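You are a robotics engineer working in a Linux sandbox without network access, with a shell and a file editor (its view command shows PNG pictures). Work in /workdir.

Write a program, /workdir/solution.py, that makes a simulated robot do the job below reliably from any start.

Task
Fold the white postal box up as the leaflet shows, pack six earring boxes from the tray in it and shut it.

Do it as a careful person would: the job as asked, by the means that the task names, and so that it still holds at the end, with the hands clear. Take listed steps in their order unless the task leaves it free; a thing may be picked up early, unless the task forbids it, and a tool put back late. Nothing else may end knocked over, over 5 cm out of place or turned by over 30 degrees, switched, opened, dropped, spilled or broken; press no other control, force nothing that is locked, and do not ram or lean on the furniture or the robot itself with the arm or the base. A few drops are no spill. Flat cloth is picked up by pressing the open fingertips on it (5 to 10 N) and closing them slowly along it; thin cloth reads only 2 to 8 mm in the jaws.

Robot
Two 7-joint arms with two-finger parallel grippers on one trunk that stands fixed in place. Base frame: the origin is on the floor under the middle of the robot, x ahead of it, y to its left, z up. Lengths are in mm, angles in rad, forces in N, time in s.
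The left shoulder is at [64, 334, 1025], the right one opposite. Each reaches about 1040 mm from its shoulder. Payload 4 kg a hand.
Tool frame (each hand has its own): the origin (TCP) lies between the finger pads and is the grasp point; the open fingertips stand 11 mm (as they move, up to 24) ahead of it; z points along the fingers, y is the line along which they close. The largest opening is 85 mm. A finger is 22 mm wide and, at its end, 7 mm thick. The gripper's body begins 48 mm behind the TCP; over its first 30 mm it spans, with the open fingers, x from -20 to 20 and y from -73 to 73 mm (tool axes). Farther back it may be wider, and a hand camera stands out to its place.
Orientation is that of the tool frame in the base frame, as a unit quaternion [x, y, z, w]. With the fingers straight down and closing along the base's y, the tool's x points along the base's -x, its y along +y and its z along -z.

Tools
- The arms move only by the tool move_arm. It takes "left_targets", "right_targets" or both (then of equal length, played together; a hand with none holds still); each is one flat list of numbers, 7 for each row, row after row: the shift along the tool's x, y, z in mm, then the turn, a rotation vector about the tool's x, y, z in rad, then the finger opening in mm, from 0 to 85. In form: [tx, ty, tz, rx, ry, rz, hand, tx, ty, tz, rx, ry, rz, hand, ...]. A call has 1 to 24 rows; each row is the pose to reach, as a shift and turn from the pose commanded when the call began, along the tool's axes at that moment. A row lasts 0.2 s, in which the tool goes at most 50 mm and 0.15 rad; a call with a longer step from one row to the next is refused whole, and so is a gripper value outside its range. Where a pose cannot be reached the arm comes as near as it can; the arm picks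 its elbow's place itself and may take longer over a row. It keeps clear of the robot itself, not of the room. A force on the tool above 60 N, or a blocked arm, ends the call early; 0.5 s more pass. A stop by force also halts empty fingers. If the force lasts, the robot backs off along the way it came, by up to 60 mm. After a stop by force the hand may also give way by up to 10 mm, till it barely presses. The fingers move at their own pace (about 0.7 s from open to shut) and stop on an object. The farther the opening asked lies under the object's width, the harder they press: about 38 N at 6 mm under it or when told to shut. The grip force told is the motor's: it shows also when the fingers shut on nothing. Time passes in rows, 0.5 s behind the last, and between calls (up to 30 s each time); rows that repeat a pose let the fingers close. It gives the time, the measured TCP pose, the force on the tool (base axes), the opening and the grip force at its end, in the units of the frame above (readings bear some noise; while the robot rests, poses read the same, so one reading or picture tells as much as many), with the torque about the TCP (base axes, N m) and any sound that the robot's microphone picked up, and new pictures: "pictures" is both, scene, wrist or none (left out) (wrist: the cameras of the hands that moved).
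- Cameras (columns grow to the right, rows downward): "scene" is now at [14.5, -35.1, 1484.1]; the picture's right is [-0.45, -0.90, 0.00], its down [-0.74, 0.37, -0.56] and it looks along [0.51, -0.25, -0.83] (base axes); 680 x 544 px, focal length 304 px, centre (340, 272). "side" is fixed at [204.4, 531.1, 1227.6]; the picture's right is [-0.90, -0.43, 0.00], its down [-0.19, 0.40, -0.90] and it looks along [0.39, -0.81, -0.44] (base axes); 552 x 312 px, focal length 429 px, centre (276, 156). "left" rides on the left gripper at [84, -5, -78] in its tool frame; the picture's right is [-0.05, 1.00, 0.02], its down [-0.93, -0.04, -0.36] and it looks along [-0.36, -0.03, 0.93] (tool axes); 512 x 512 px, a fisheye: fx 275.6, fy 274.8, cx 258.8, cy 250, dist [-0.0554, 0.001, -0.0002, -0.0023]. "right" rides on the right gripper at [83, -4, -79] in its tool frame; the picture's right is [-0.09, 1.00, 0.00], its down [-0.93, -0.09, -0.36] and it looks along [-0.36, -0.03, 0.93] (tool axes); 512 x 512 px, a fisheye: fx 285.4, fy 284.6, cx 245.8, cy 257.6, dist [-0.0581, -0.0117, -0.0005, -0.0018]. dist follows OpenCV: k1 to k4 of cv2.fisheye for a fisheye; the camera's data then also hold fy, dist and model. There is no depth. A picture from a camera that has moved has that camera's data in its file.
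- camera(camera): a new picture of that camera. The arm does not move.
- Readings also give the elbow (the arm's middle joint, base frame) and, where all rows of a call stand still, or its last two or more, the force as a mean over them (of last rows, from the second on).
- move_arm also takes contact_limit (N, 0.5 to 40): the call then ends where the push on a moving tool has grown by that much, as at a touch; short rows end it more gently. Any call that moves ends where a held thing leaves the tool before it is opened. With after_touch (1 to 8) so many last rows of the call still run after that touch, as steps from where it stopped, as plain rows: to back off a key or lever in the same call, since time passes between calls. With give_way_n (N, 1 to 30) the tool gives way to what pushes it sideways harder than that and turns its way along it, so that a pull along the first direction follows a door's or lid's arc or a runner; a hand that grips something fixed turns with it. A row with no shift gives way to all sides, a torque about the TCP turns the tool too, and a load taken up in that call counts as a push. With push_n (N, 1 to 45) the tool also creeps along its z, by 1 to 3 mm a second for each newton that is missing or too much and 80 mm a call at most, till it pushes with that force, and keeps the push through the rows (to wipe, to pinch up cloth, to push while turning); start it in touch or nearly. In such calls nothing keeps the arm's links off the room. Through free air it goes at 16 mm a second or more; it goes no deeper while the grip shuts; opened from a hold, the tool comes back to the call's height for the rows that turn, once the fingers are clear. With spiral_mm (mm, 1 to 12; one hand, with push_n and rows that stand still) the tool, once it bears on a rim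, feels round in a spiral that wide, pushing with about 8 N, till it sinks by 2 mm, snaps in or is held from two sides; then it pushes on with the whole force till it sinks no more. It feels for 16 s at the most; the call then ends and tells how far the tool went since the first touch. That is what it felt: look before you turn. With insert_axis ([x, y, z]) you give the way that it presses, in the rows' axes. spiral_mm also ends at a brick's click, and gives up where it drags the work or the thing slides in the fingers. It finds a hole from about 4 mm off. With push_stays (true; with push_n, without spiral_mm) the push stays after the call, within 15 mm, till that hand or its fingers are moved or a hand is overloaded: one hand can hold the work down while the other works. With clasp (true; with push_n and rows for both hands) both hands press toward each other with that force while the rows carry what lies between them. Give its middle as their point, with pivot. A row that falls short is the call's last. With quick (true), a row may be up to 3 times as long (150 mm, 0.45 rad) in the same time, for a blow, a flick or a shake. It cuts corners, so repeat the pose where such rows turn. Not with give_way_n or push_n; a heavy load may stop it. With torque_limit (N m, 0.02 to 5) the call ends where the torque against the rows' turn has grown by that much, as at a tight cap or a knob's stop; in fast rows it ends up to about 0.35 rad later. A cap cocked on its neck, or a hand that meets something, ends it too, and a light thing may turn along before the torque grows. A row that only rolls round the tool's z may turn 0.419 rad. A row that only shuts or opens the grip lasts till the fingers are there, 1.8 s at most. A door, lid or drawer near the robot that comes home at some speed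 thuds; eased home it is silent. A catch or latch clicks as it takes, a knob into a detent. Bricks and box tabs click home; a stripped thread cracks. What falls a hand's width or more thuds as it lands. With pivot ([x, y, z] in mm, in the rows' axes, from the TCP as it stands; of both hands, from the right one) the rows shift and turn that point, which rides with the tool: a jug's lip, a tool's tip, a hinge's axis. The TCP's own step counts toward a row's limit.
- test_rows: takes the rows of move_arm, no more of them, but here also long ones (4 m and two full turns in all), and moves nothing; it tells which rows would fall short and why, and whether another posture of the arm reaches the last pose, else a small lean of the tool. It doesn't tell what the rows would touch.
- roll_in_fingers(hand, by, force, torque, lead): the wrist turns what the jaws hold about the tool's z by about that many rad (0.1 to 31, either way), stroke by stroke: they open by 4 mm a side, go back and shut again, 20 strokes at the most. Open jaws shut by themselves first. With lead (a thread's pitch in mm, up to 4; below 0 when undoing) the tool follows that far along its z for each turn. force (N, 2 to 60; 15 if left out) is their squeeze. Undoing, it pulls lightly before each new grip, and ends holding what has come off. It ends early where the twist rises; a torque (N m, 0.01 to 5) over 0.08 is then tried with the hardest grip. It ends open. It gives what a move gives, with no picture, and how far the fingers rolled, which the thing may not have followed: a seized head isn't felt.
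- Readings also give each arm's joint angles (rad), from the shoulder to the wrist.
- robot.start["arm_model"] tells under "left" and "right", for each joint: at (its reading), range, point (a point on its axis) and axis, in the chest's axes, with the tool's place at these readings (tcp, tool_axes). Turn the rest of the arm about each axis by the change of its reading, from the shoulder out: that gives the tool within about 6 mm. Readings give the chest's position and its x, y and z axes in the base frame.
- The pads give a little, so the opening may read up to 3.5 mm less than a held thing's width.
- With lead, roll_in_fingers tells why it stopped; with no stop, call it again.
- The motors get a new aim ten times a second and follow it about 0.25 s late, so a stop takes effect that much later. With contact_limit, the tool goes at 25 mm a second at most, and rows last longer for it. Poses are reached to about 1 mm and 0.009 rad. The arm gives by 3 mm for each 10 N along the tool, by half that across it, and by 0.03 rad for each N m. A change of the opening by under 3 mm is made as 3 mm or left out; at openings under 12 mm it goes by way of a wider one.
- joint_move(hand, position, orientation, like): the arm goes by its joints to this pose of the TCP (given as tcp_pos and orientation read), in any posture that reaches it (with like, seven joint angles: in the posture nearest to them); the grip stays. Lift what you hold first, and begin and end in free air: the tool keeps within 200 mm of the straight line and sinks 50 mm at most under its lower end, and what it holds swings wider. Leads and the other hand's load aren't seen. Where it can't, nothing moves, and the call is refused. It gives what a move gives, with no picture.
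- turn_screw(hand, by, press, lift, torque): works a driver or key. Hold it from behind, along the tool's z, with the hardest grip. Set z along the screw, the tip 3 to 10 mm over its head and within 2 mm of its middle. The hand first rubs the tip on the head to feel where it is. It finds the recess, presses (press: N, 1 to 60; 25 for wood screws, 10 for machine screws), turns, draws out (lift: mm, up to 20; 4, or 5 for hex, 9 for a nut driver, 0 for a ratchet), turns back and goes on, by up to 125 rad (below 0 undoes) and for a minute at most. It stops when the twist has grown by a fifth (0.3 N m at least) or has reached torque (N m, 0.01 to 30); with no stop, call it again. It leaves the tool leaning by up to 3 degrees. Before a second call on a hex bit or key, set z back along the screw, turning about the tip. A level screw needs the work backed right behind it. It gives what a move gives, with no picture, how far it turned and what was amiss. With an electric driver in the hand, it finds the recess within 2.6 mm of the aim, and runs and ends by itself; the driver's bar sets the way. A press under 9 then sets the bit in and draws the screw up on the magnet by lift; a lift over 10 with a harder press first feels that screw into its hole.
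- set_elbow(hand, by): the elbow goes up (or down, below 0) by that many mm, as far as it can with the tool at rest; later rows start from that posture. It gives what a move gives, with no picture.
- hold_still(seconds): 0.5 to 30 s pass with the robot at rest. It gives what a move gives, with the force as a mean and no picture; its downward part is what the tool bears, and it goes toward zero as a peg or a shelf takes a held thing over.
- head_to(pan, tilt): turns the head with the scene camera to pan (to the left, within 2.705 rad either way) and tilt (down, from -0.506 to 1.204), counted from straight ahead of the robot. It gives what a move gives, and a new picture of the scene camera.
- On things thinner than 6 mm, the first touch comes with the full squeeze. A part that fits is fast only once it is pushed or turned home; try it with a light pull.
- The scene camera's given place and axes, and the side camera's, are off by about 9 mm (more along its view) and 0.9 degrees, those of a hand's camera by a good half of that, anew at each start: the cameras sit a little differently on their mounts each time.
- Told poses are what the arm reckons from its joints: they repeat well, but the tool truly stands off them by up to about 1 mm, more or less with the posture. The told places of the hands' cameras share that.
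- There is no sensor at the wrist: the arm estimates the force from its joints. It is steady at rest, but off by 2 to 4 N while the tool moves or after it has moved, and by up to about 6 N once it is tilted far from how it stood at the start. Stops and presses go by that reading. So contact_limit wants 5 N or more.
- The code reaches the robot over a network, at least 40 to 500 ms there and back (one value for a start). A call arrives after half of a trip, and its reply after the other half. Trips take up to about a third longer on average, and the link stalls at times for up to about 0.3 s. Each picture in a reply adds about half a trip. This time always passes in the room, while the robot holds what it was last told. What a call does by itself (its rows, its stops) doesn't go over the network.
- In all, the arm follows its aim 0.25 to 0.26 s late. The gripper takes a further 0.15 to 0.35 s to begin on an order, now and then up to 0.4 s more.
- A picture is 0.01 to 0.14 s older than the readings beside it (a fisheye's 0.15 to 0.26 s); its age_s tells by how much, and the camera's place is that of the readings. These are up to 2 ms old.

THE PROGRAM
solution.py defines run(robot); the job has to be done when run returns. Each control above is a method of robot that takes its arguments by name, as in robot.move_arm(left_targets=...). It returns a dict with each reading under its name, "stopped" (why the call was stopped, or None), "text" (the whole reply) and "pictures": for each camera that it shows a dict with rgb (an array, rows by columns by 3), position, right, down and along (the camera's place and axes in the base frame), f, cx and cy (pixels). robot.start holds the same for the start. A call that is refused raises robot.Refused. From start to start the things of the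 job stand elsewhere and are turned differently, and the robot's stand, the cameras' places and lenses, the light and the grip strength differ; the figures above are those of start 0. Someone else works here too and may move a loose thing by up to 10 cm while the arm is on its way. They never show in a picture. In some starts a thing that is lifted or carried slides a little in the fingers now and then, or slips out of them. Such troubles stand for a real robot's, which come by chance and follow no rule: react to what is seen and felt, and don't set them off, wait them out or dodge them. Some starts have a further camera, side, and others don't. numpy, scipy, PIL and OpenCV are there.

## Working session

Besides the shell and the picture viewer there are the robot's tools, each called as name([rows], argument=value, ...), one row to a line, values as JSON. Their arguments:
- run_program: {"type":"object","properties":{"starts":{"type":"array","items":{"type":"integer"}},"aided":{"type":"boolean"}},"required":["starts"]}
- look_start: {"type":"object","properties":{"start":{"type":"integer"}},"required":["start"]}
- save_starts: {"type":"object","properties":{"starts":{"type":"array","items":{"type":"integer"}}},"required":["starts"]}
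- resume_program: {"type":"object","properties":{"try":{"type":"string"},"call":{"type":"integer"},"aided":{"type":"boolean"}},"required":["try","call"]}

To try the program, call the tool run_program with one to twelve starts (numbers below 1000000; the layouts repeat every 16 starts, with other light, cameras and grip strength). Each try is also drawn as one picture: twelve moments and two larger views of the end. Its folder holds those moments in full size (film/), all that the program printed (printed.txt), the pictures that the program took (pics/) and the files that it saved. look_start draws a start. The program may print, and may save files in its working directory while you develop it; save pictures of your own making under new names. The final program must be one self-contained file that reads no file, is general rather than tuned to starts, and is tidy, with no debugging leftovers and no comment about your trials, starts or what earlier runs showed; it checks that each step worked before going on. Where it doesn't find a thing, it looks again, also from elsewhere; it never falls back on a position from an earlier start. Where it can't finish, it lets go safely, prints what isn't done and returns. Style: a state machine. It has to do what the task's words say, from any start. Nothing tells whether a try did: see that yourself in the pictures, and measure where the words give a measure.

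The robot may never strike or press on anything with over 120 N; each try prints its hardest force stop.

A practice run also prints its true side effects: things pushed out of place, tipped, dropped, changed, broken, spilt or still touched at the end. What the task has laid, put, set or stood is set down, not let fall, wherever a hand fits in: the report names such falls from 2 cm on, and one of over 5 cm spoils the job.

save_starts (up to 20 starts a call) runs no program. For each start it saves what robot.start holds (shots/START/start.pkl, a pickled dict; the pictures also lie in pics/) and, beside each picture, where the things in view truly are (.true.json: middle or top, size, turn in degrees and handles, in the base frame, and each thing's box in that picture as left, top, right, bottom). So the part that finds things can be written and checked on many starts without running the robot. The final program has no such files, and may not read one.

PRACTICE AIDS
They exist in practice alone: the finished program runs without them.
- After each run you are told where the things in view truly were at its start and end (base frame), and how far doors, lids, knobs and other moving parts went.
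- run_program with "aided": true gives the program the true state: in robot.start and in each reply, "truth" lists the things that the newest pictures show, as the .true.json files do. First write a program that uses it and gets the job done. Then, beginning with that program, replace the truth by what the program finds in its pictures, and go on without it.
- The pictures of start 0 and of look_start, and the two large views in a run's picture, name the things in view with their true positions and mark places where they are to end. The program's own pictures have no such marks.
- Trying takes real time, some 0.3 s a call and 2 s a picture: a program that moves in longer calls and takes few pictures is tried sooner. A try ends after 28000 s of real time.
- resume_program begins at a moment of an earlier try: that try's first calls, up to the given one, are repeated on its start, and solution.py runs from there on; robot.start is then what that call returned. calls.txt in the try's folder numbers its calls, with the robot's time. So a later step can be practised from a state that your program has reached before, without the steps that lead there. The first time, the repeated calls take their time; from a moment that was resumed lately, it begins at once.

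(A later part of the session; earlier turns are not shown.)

View /tmp/m.png

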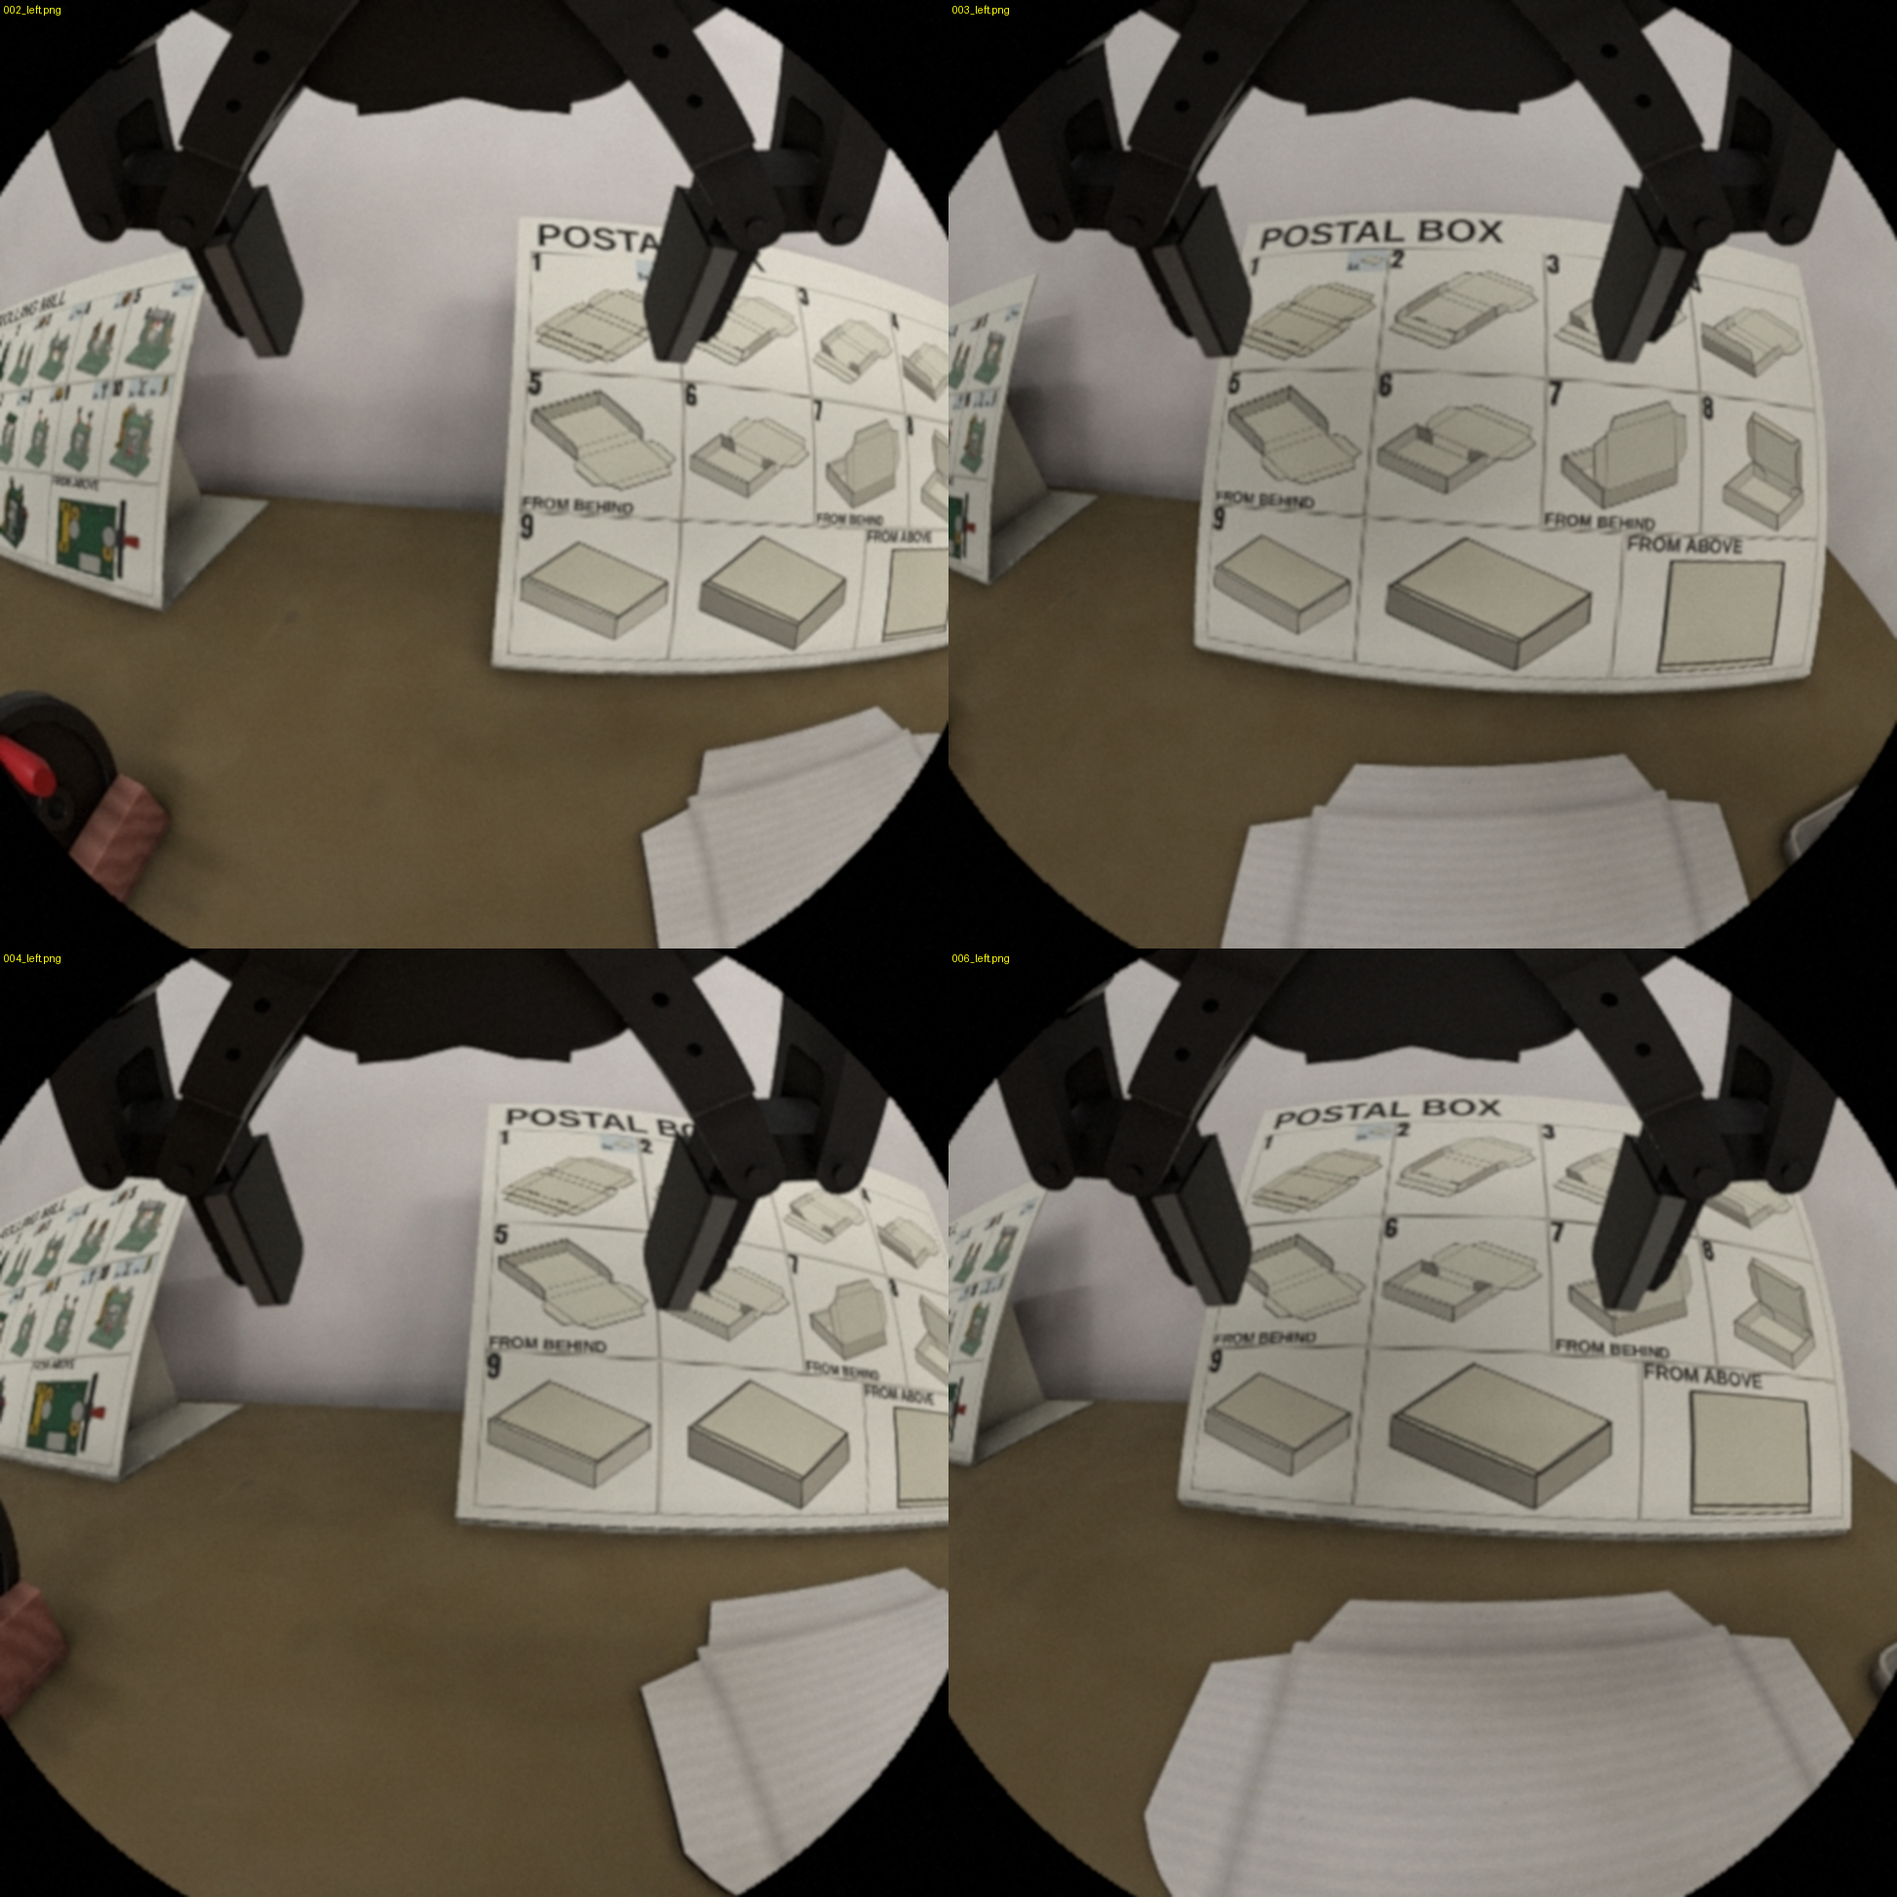

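View /tmp/m2.png

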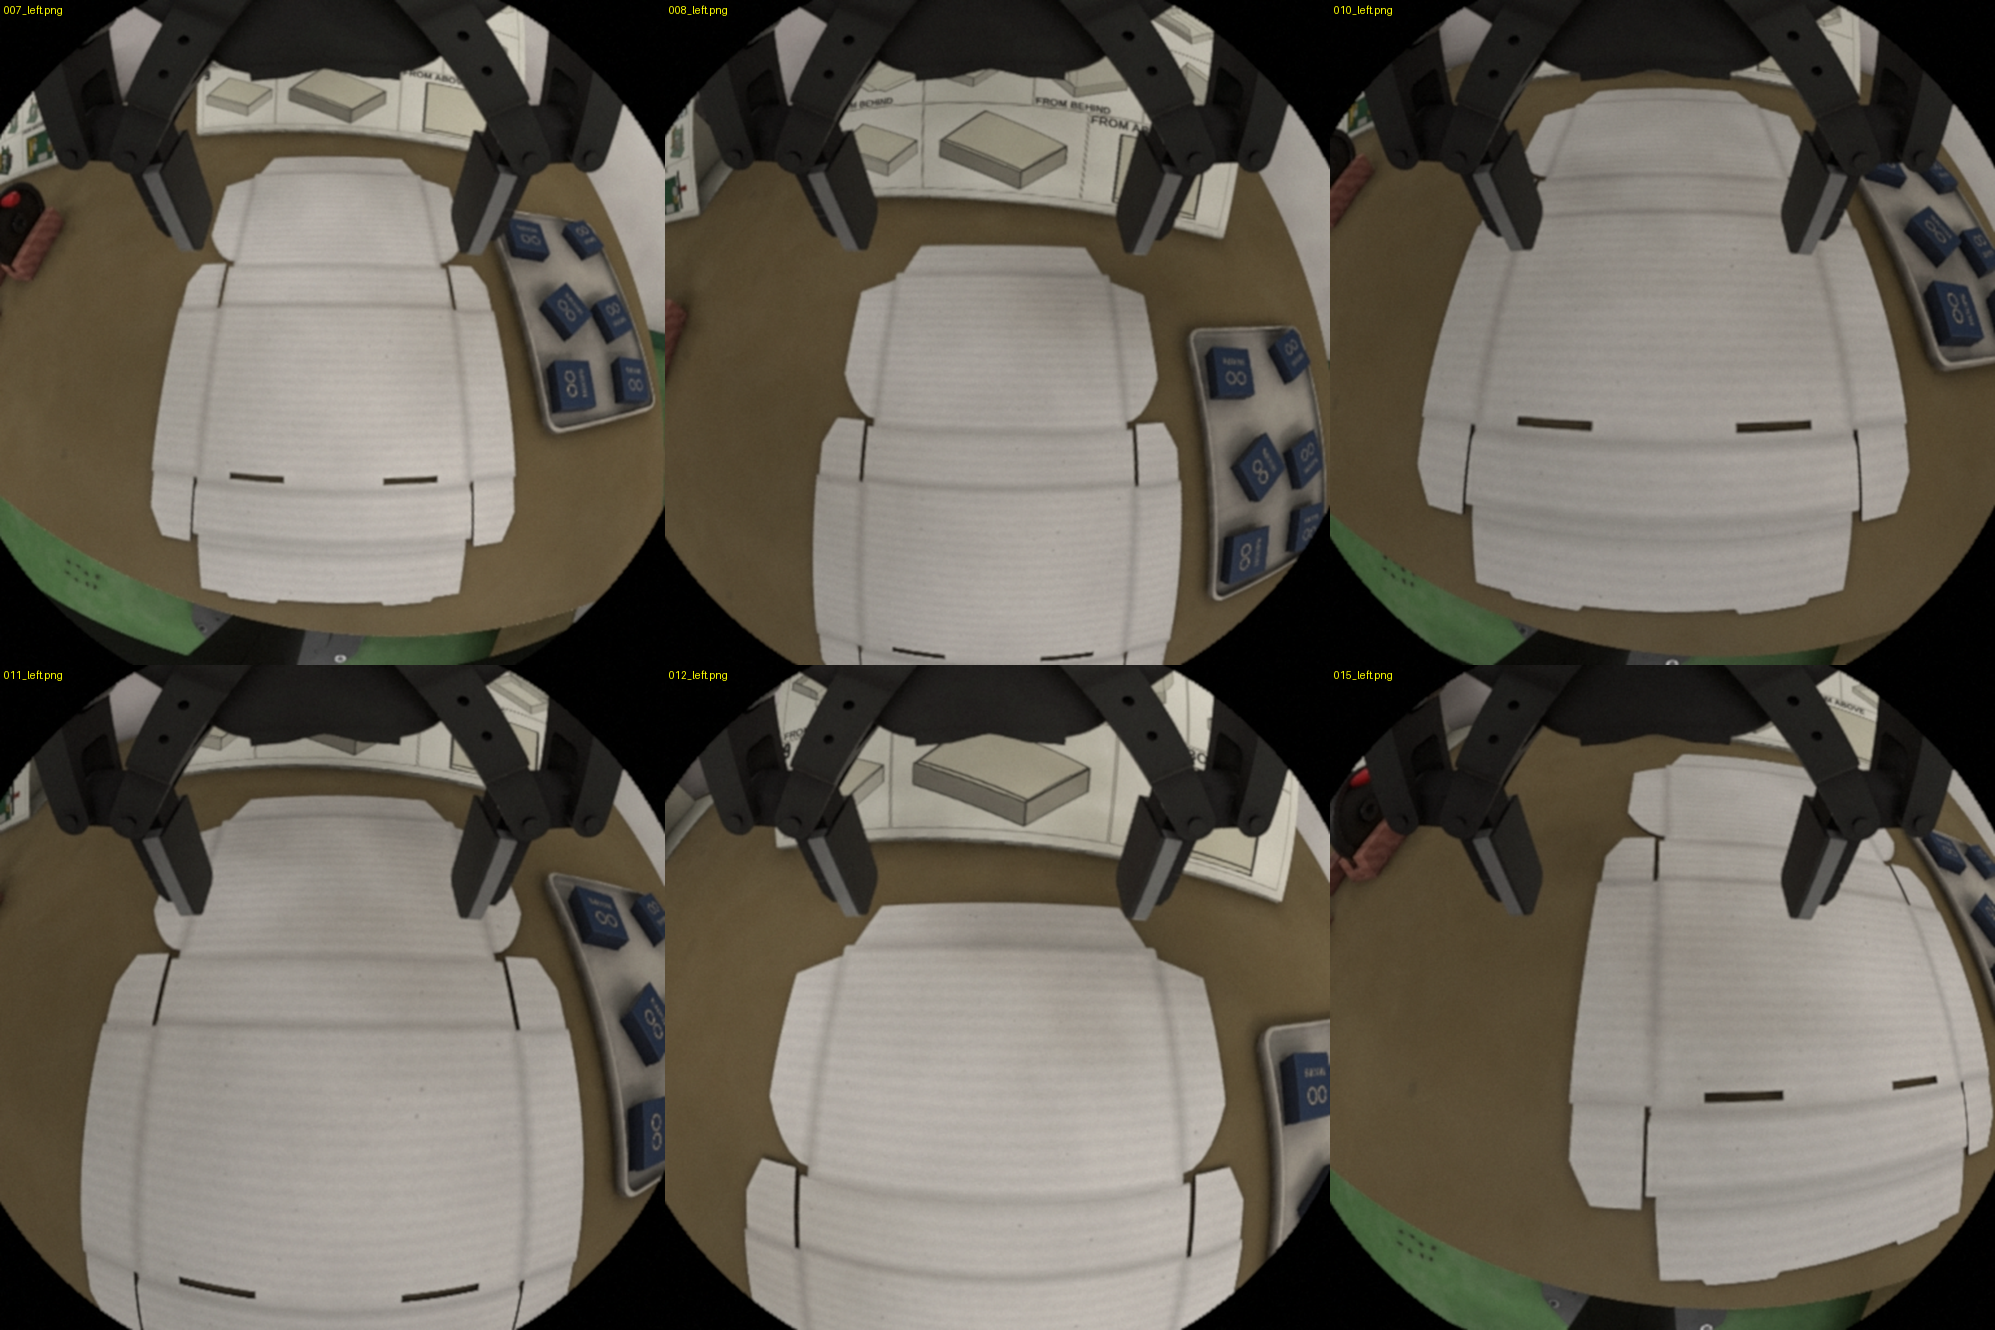

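```bash
cd /workdir/dev; cat > vis0.py <<'EOF'
import json, numpy as np, cv2
def load(path):
    c=json.load(open(path.replace('.png','.json')))
    c['rgb']=cv2.imread(path)[:,:,::-1].copy()
    return c
def project(c,P):
    P=np.asarray(P,float)
    d=(P-np.array(c['position']))@np.array([c['right'],c['down'],c['along']]).T
    if c.get('model')=='fisheye':
        r=np.hypot(d[...,0],d[...,1])+1e-9
        th=np.arctan2(r,d[...,2]);k=c['dist'];t2=th*th
        td=th*(1+t2*(k[0]+t2*(k[1]+t2*(k[2]+t2*k[3]))))
        td=np.where(th>1.3,10,td)
        return np.stack([c['cx']+c['f']*td*d[...,0]/r,c['cy']+c['fy']*td*d[...,1]/r],-1)
    z=np.maximum(d[...,2],1e-6)
    return np.stack([c['cx']+c['f']*d[...,0]/z,c['cy']+c['f']*d[...,1]/z],-1)
def ortho(c,z,x0,x1,y0,y1,s):
    xs=x1-np.arange(int((x1-x0)*s))/s; ys=y1-np.arange(int((y1-y0)*s))/s
    P=np.stack(np.broadcast_arrays(xs[:,None],ys[None,:],z),-1)
    uv=project(c,P).astype(np.float32)
    return cv2.remap(c['rgb'],uv[...,0],uv[...,1],cv2.INTER_CUBIC)
EOF
python3 - <<'EOF'
from vis0 import *
P='../runs/002_start1/pics/'
ims=[]
for n,(x0,x1) in (('010',(250,470)),('012',(470,690))):
    c=load(P+n+'_left.png')
    s=4
    im=ortho(c,740,x0,x1,-280,0,s).copy()
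    for x in range(x0,x1,10):
        cv2.line(im,(0,int((x1-x)*s)),(im.shape[1],int((x1-x)*s)),(255,0,0),1) if x%50==0 else cv2.line(im,(0,int((x1-x)*s)),(15,int((x1-x)*s)),(255,0,0),1)
        if x%50==0: cv2.putText(im,str(x),(20,int((x1-x)*s)),0,0.5,(255,255,0))
    for y in range(-280,0,10):
        cv2.line(im,(int(-y*s),0),(int(-y*s),im.shape[0] if y%50==0 else 15),(255,0,0),1)
    ims.append(im)
cv2.imwrite('/tmp/m.png',np.vstack(ims[::-1])[:,:,::-1])
EOF
```

```text
(no output)
```

View /tmp/m.png

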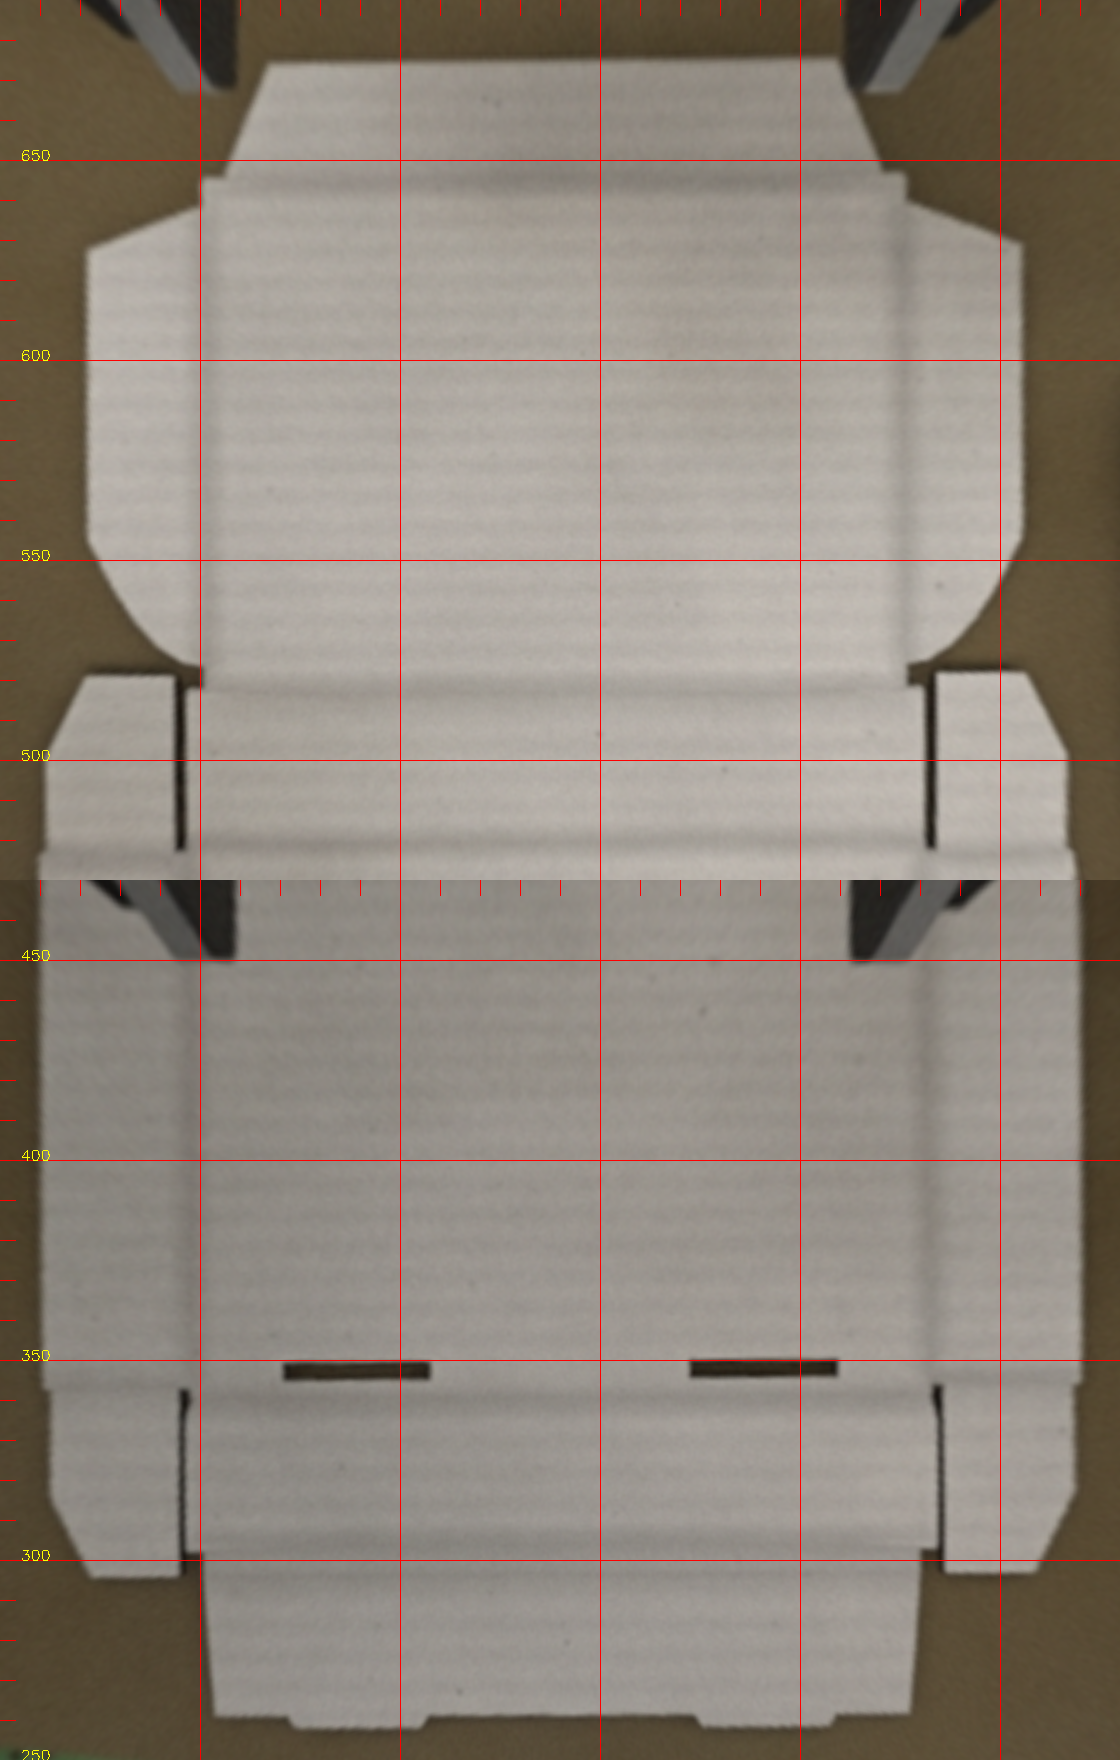

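```bash
cd /workdir/dev
cat > lib1.py <<'EOF'
import math
import numpy as np
import cv2
from scipy.spatial.transform import Rotation as Rot
np.set_printoptions(suppress=True, precision=2, linewidth=200)

def unit(v):
    v = np.asarray(v, float)
    return v / np.linalg.norm(v)

def rot(axis, deg):
    return Rot.from_rotvec(unit(axis) * math.radians(deg)).as_matrix()

X, Y, Z = np.eye(3)
FLIP = np.diag([1., -1., -1.])
HANDS = ('left', 'right')

def reach(g):
    return math.sqrt(57.5 ** 2 - (37 - (85 - g) / 2) ** 2) - 33.

def ori(az, lx, ly):
    """camera azimuth, lean of the hand's body toward x and y (degrees)"""
    return Rot.from_rotvec(np.radians([-ly, lx, 0.])).as_matrix() @ rot(Z, az) @ FLIP

def unori(R, near):
    up = -R[:, 2]
    h = math.hypot(up[0], up[1])
    l = math.degrees(math.atan2(h, up[2])) * up[:2] / max(h, 1e-9)
    x = Rot.from_rotvec(np.radians([-l[1], l[0], 0.])).as_matrix().T @ R[:, 0]
    az = math.degrees(math.atan2(x[1], x[0]))
    return az + 360 * round((near - az) / 360), l[0], l[1]

# a pose is [x, y, z, az, lx, ly, gap]; xyz is the middle between the finger ends
def tcp(q):
    R = ori(*q[3:6])
    return np.array(q[:3], float) - R[:, 2] * reach(q[6]), R

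class Arms:
    def __init__(s, robot):
        s.r = robot
        s.last = robot.start
        s.q = {}
        for h in HANDS:
            j = s.last[h + '_joint angles']
            p = s.last[h + '_tcp_pos']
            near = math.degrees(math.atan2(p[1] - (334 if h == 'left' else -334), p[0] - 64) - j[6])
            s.q[h] = np.array([0, 0, 0, near, 0, 0, min(85., s.last[h + '_finger_gap'])])
            s.sync(h)
        s.n = 0
    def meas(s, h):
        R = Rot.from_quat(s.last[h + '_orientation']).as_matrix()
        g = s.q[h][6]
        return np.r_[np.array(s.last[h + '_tcp_pos']) + R[:, 2] * reach(g), unori(R, s.q[h][3]), g]
    def force(s, h):
        return np.array(s.last[h + '_ft_force'], float)
    def sync(s, h):
        s.q[h] = s.meas(h)
    def rows(s, paths, **kw):
        a = {}
        for h, path in paths.items():
            flat = []
            p0, R0 = tcp(s.q[h])
            for q in path:
                p, R = tcp(q)
                flat += list(R0.T @ (p - p0)) + list(Rot.from_matrix(R0.T @ R).as_rotvec()) + [q[6]]
            a[h + '_targets'] = [float(v) for v in flat]
        kw.setdefault('pictures', 'none')
        s.last = s.r.move_arm(**a, **kw)
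        s.n += 1
        for h, path in paths.items():
            s.q[h] = np.array(path[-1], float)
            if s.last['stopped'] or 'push_n' in kw or np.linalg.norm((s.meas(h) - s.q[h])[:3]) > 15:
                s.sync(h)
        if s.last['stopped']: print('   stopped:', s.last['stopped'])
        extra = [l for l in s.last['text'].split('\n') if not l.startswith(('time', 'left_', 'right_', 'chest', 'head', 'left joints', 'right joints'))]
        if extra: print('   note:', extra)
        return s.last
    def go(s, left=None, right=None, step=45., turn=0.14, **kw):
        ways = {h: np.atleast_2d(np.array(w, float)) for h, w in (('left', left), ('right', right)) if w is not None}
        cur = {h: s.q[h] for h in ways}
        paths = {h: [] for h in ways}
        for i in range(max(len(w) for w in ways.values())):
            nxt = {h: w[min(i, len(w) - 1)] for h, w in ways.items()}
            n = 1
            for h in ways:
                d = nxt[h] - cur[h]
                ang = math.radians(np.linalg.norm(d[3:6]))
                n = max(n, math.ceil((np.linalg.norm(d[:3]) + 25 * ang + abs(reach(nxt[h][6]) - reach(cur[h][6]))) / step), math.ceil(ang / turn))
            for h in ways:
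                paths[h] += [cur[h] + (nxt[h] - cur[h]) * k / n for k in range(1, n + 1)]
            cur = nxt
        n = len(next(iter(paths.values())))
        pics = kw.pop('pictures', 'none')
        for i in range(0, n, 24):
            r = s.rows({h: p[i:i + 24] for h, p in paths.items()}, pictures=pics if i + 24 >= n else 'none', **kw)
            if r['stopped']: break
        return s.last
    def by(s, h, d, **kw):
        q = s.q[h].copy(); q[:len(d)] += d
        return s.go(**{h: q}, **kw)
    def show(s, tag=''):
        t = f'[{s.n}] {tag} t={s.last["time"]}'
        for h in HANDS:
            m = s.meas(h)
            t += f' | {h[0]} {m[:3].round(1)} e={(m - s.q[h])[:3].round(1)} f={s.force(h).round(1)} g={s.last[h + "_finger_gap"]}'
        print(t)
    def truth(s):
        T = s.last.get('truth', [])
        print('     ', '; '.join(t['name'][17:] + ' ' + (str(t['now']) if 'now' in t else str(t.get('centre')) + str(t.get('yaw')) + ' ' + str(t.get('tilt'))) for t in T if t['name'].startswith('white') and 'inside' not in t['name']))
EOF
cat > e2.py <<'EOF'
def run(robot):
    A = Arms(robot)
    print(A.q)
    cx, cy, z0 = 412, -138, 737
    A.go(left=[cx, 100, 950, 90, 0, 0, 50], right=[cx, -300, 950, -90, 0, 0, 0]); A.show()
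    A.go(left=[cx, cy + 150, z0 + 20, 90, 0, 0, 50], right=[cx, cy - 20, z0 + 30, -90, 0, -20, 0], pictures='wrist'); A.show(); A.truth()
    A.by('right', [0, 0, -30], contact_limit=6); A.show('touch r')
    A.by('right', [0, 0, -4]); A.show('press r')
    A.by('left', [0, 0, -30], contact_limit=6); A.show('touch l')
    zt = A.meas('left')[2]
    for k in range(3):
        A.by('left', [0, 0, 0.7]); A.show('up')
    zt = A.q['left'][2] - 0.7
    print('zt', zt)
    A.go(left=[cx, cy + 128.5 + 11 + 2, zt + 0.5, 90, 0, 0, 50], step=5, pictures='wrist'); A.show('near'); A.truth()
    for k in range(4):
        A.by('left', [0, -1, 0]); A.show('in')
    for a in (5, 10, 20, 30, 45, 60, 75, 90):
        r = 35.5
        t = math.radians(a)
        A.go(left=[cx, cy + 91.5 + r * math.cos(t) + 1.5 * math.sin(t) + 11, zt + 0.5 + min(r * math.sin(t), 25), 90, 0, 0, 50], step=3, pictures='wrist'); A.show(f'a{a}'); A.truth()
    for dv in (0, 8, 16, 24):
        A.go(left=[cx, cy + 93 + 11 - dv, zt + 25.5, 90, 0, 0, 50], step=5, pictures='wrist'); A.show(f'dv{dv}'); A.truth()
        A.go(left=[cx, cy + 145, zt + 25.5, 90, 0, 0, 50], step=5, pictures='wrist'); A.show('back'); A.truth()
    robot.hold_still(seconds=20)
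    A.by('left', [0, 0, 0], pictures='both'); A.show(); A.truth()
EOF
cat lib1.py e2.py > ../solution.py
```

```text
(no output)
```

run_program(starts=[1], aided=true)

```text
start 1: the program crashed; ended at 5 s after 2 calls; force stops 0; side effects: none; picture: runs/003_start1/film.png
truly, at the start (base frame, mm): white postal box middle [412.0, -138.0, 739.0], turned -90.0 degrees; earring box middle [409.0, -324.0, 749.0], turned -1.0 degrees; white postal box inside top [414.0, -138.0, 740.0], turned -90.0 degrees; earring box middle [477.0, -338.0, 749.0], turned 33.0 degrees; earring box middle [410.0, -404.0, 749.0], turned 84.0 degrees; earring box middle [473.0, -401.0, 749.0], turned -71.0 degrees; earring box middle [570.0, -402.0, 749.0], turned -66.0 degrees; earring box middle [556.0, -318.0, 749.0], turned 87.0 degrees; white postal box left side middle [412.0, -28.0, 739.0], turned to 0.0 degrees (shut 90.0, open 0.0); white postal box left front ear middle [323.0, -29.0, 739.0], turned to 0.0 degrees (shut 90.0, open 0.0); white postal box left back ear middle [499.0, -28.0, 739.0], turned to 0.0 degrees (shut 90.0, open 0.0); white postal box front wall middle [325.0, -139.0, 739.0], turned to -0.0 degrees (shut 90.0, open 0.0); white postal box wall top middle [303.0, -139.0, 739.0], turned to -0.0 degrees (shut 90.0, open 0.0); white postal box inner wall middle [281.0, -139.0, 739.0], turned to 0.0 degrees (shut 90.0, open 0.0); white postal box back wall middle [500.0, -138.0, 739.0], turned to -0.0 degrees (shut 90.0, open 0.0); white postal box left lid wing middle [585.0, -37.0, 739.0], turned to 0.0 degrees (shut 90.0, open 0.0)
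truly, at the end (base frame, mm): white postal box middle [412.0, -138.0, 739.0], turned -90.0 degrees; earring box middle [409.0, -324.0, 749.0], turned -1.0 degrees; white postal box inside top [414.0, -138.0, 740.0], turned -90.0 degrees; earring box middle [477.0, -338.0, 749.0], turned 33.0 degrees; earring box middle [410.0, -404.0, 749.0], turned 84.0 degrees; earring box middle [473.0, -401.0, 749.0], turned -71.0 degrees; earring box middle [570.0, -402.0, 749.0], turned -66.0 degrees; earring box middle [556.0, -318.0, 749.0], turned 87.0 degrees; white postal box left side middle [412.0, -28.0, 739.0], turned to 0.0 degrees (shut 90.0, open 0.0); white postal box left front ear middle [323.0, -29.0, 739.0], turned to 0.0 degrees (shut 90.0, open 0.0); white postal box left back ear middle [499.0, -28.0, 739.0], turned to 0.0 degrees (shut 90.0, open 0.0); white postal box front wall middle [325.0, -139.0, 739.0], turned to -0.0 degrees (shut 90.0, open 0.0); white postal box wall top middle [303.0, -139.0, 739.0], turned to -0.0 degrees (shut 90.0, open 0.0); white postal box inner wall middle [281.0, -139.0, 739.0], turned to 0.0 degrees (shut 90.0, open 0.0); white postal box back wall middle [500.0, -138.0, 739.0], turned to -0.0 degrees (shut 90.0, open 0.0); white postal box left lid wing middle [585.0, -37.0, 739.0], turned to 0.0 degrees (shut 90.0, open 0.0)
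truly, parts that move: white postal box left side turns from 90 (shut) to 0 (open) degrees: 0 at the start, 0 to 0 on the way, 0 at the end; white postal box left front ear turns from 90 (shut) to 0 (open) degrees: 0 at the start, 0 to 0 on the way, 0 at the end; white postal box left back ear turns from 90 (shut) to 0 (open) degrees: 0 at the start, 0 to 0 on the way, 0 at the end; white postal box front wall turns from 90 (shut) to 0 (open) degrees: -0 at the start, -0 to -0 on the way, -0 at the end; white postal box wall top turns from 90 (shut) to 0 (open) degrees: -0 at the start, -0 to -0 on the way, -0 at the end; white postal box inner wall turns from 90 (shut) to 0 (open) degrees: 0 at the start, 0 to 0 on the way, 0 at the end; white postal box back wall turns from 90 (shut) to 0 (open) degrees: -0 at the start, -0 to -0 on the way, -0 at the end; white postal box left lid wing turns from 90 (shut) to 0 (open) degrees: 0 at the start, 0 to 0 on the way, 0 at the end
{'left': array([ 376.32,   -4.82,  989.89, -180.  ,   -0.11,    0.11,   85.  ]), 'right': array([ 294.4 , -456.6 , 1057.99,  179.89,   -0.  ,   -0.  ,   85.  ])}
   note: ['right hand out of reach, approached as far as the arm can: row 13 (row 13: joint 6, 7 at its end (1 is at the shoulder); short by 7.0 mm and 0.14 rad)']
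Traceback (most recent call last):
  File "solution.py", line 114, in run
    A.go(left=[cx, 100, 950, 90, 0, 0, 50], right=[cx, -300, 950, -90, 0, 0, 0]); A.show()
    ~~~~^^^^^^^^^^^^^^^^^^^^^^^^^^^^^^^^^^^^^^^^^^^^^^^^^^^^^^^^^^^^^^^^^^^^^^^^
  File "solution.py", line 95, in go
    r = s.rows({h: p[i:i + 24] for h, p in paths.items()}, pictures=pics if i + 24 >= n else 'none', **kw)
  File "solution.py", line 68, in rows
    s.last = s.r.move_arm(**a, **kw)
             ~~~~~~~~~~~~^^^^^^^^^^^
Refused: row 1 steps farther than a row can; nothing moved
```

```bash
cd /workdir/dev
sed -i "s/p\[0\] - 64) - j\[6\])/p[0] - 64) + (-j[6] if h == 'left' else j[6]))/" lib1.py
cat lib1.py e2.py > ../solution.py
```

```text
(no output)
```

run_program(starts=[1], aided=true)

```text
start 1: the program ran to its end; ended at 80 s after 32 calls; force stops 0; side effects: post box is still touched; picture: runs/004_start1/film.png
truly, at the start (base frame, mm): white postal box middle [412.0, -138.0, 739.0], turned -90.0 degrees; earring box middle [409.0, -324.0, 749.0], turned -1.0 degrees; white postal box inside top [414.0, -138.0, 740.0], turned -90.0 degrees; earring box middle [477.0, -338.0, 749.0], turned 33.0 degrees; earring box middle [410.0, -404.0, 749.0], turned 84.0 degrees; earring box middle [473.0, -401.0, 749.0], turned -71.0 degrees; earring box middle [570.0, -402.0, 749.0], turned -66.0 degrees; earring box middle [556.0, -318.0, 749.0], turned 87.0 degrees; white postal box left side middle [412.0, -28.0, 739.0], turned to 0.0 degrees (shut 90.0, open 0.0); white postal box left front ear middle [323.0, -29.0, 739.0], turned to 0.0 degrees (shut 90.0, open 0.0); white postal box left back ear middle [499.0, -28.0, 739.0], turned to 0.0 degrees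 (shut 90.0, open 0.0); white postal box front wall middle [325.0, -139.0, 739.0], turned to -0.0 degrees (shut 90.0, open 0.0); white postal box wall top middle [303.0, -139.0, 739.0], turned to -0.0 degrees (shut 90.0, open 0.0); white postal box inner wall middle [281.0, -139.0, 739.0], turned to 0.0 degrees (shut 90.0, open 0.0); white postal box back wall middle [500.0, -138.0, 739.0], turned to -0.0 degrees (shut 90.0, open 0.0); white postal box left lid wing middle [585.0, -37.0, 739.0], turned to 0.0 degrees (shut 90.0, open 0.0)
truly, at the end (base frame, mm): white postal box middle [413.0, -139.0, 739.0], turned -90.0 degrees; earring box middle [409.0, -324.0, 749.0], turned -1.0 degrees; white postal box inside top [414.0, -139.0, 740.0], turned -90.0 degrees; earring box middle [477.0, -338.0, 749.0], turned 33.0 degrees; earring box middle [410.0, -404.0, 749.0], turned 84.0 degrees; earring box middle [473.0, -401.0, 749.0], turned -71.0 degrees; earring box middle [570.0, -402.0, 749.0], turned -66.0 degrees; earring box middle [556.0, -318.0, 749.0], turned 87.0 degrees; white postal box left side middle [412.0, -29.0, 739.0], turned to 0.4 degrees (shut 90.0, open 0.0); white postal box right side middle [413.0, -249.0, 739.0], turned to 0.0 degrees (shut 90.0, open 0.0); white postal box front wall middle [325.0, -140.0, 739.0], turned to 0.0 degrees (shut 90.0, open 0.0); white postal box back wall middle [500.0, -139.0, 739.0], turned to -0.0 degrees (shut 90.0, open 0.0); white postal box left back ear middle [499.0, -29.0, 739.0], turned to 0.0 degrees (shut 90.0, open 0.0); white postal box left front ear middle [324.0, -30.0, 739.0], turned to 0.0 degrees (shut 90.0, open 0.0); white postal box wall top middle [303.0, -140.0, 739.0], turned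 to -0.0 degrees (shut 90.0, open 0.0); white postal box right front ear middle [325.0, -249.0, 739.0], turned to 0.0 degrees (shut 90.0, open 0.0)
truly, parts that move: white postal box left side turns from 90 (shut) to 0 (open) degrees: 0 at the start, 0 to 0.4 on the way, 0.4 at the end; white postal box left front ear turns from 90 (shut) to 0 (open) degrees: 0 at the start, 0 to 0 on the way, 0 at the end; white postal box left back ear turns from 90 (shut) to 0 (open) degrees: 0 at the start, 0 to 0 on the way, 0 at the end; white postal box front wall turns from 90 (shut) to 0 (open) degrees: -0 at the start, -0 to -0 on the way, 0 at the end; white postal box wall top turns from 90 (shut) to 0 (open) degrees: -0 at the start, -0 to -0 on the way, -0 at the end; white postal box inner wall turns from 90 (shut) to 0 (open) degrees: 0 at the start, 0 to 0 on the way, 0 at the end; white postal box back wall turns from 90 (shut) to 0 (open) degrees: -0 at the start, -0 to -0 on the way, -0 at the end; white postal box left lid wing turns from 90 (shut) to 0 (open) degrees: 0 at the start, 0 to 0 on the way, 0 at the end
2  0.5  2.7] g=0.0
       [413.0, -139.0, 739.0]-90.0 0; left side 0.4; right side 0.0; front wall 0.0; back wall 0.0; left back ear 0.0; left front ear 0.0; wall top -0.0; right front ear 0.0
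[25] dv8 t=41.9 | l [412.7 -41.3 763.9] e=[ 0.7  0.7 -0.4] f=[ 0.6 -0.8 -1.5] g=50.4 | r [ 411.6 -157.8  743.5] e=[-0.1 -0.1  4. ] f=[0.  0.5 2.1] g=0.0
       [413.0, -139.0, 739.0]-90.0 0; left side 0.4; right side 0.0; front wall 0.0; back wall 0.0; left back ear 0.0; left front ear 0.0; wall top -0.0; right front ear 0.0
[26] back t=44.7 | l [412.    8.  764.1] e=[ 0.   1.  -0.2] f=[ 0.6 -1.8 -1.4] g=50.4 | r [ 411.6 -157.8  743.5] e=[-0.1 -0.1  4. ] f=[0.  0.7 2.1] g=0.0
       [413.0, -139.0, 739.0]-90.0 0; left side 0.4; right side 0.0; front wall 0.0; back wall 0.0; left back ear 0.0; left front ear 0.0; wall top -0.0; right front ear 0.0
[27] dv16 t=48.0 | l [412.6 -49.7 764. ] e=[ 0.6  0.3 -0.3] f=[-0.3 -1.  -0.6] g=50.4 | r [ 411.6 -157.8  743.5] e=[-0.1 -0.1  4. ] f=[-0.2  0.6  2.2] g=0.0
       [413.0, -139.0, 739.0]-90.0 0; left side 0.4; right side 0.0; front wall 0.0; back wall 0.0; left back ear 0.0; left front ear 0.0; wall top -0.0; right front ear 0.0
[28] back t=51.2 | l [412.6   7.4 763.5] e=[ 0.6  0.4 -0.8] f=[ 0.1 -1.4 -0.8] g=50.4 | r [ 411.6 -157.8  743.5] e=[-0.1 -0.1  4. ] f=[-0.1  0.6  2.3] g=0.0
       [413.0, -139.0, 739.0]-90.0 0; left side 0.4; right side 0.0; front wall 0.0; back wall 0.0; left back ear 0.0; left front ear 0.0; wall top -0.0; right front ear 0.0
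[29] dv24 t=54.6 | l [412.4 -57.3 764.2] e=[ 0.4  0.7 -0.1] f=[ 1.6  0.3 -1.2] g=50.4 | r [ 411.6 -157.8  743.5] e=[-0.1 -0.1  4. ] f=[-0.3  0.6  2.7] g=0.0
       [413.0, -139.0, 739.0]-90.0 0; left side 0.4; right side 0.0; front wall 0.0; back wall 0.0; left back ear 0.0; left front ear 0.0; wall top -0.0; right front ear 0.0
[30] back t=58.1 | l [412.2   7.1 763.9] e=[ 0.2  0.1 -0.4] f=[ 1.1 -1.5 -0.5] g=50.4 | r [ 411.6 -157.8  743.5] e=[-0.1 -0.1  4. ] f=[-0.1  0.5  2.4] g=0.0
       [413.0, -139.0, 739.0]-90.0 0; left side 0.4; right side 0.0; front wall 0.0; back wall 0.0; left back ear 0.0; left front ear 0.0; wall top -0.0; right front ear 0.0
[31]  t=79.9 | l [412.3   6.9 763.9] e=[ 0.3 -0.1 -0.4] f=[ 1.2 -1.5 -0.6] g=50.4 | r [ 411.6 -157.8  743.5] e=[-0.1 -0.1  4. ] f=[-0.3  0.6  2.4] g=0.0
       [413.0, -139.0, 739.0]-90.0 0; left side 0.4; right side 0.0; front wall 0.0; back wall -0.0; left back ear 0.0; left front ear 0.0; wall top -0.0; right front ear 0.0
```

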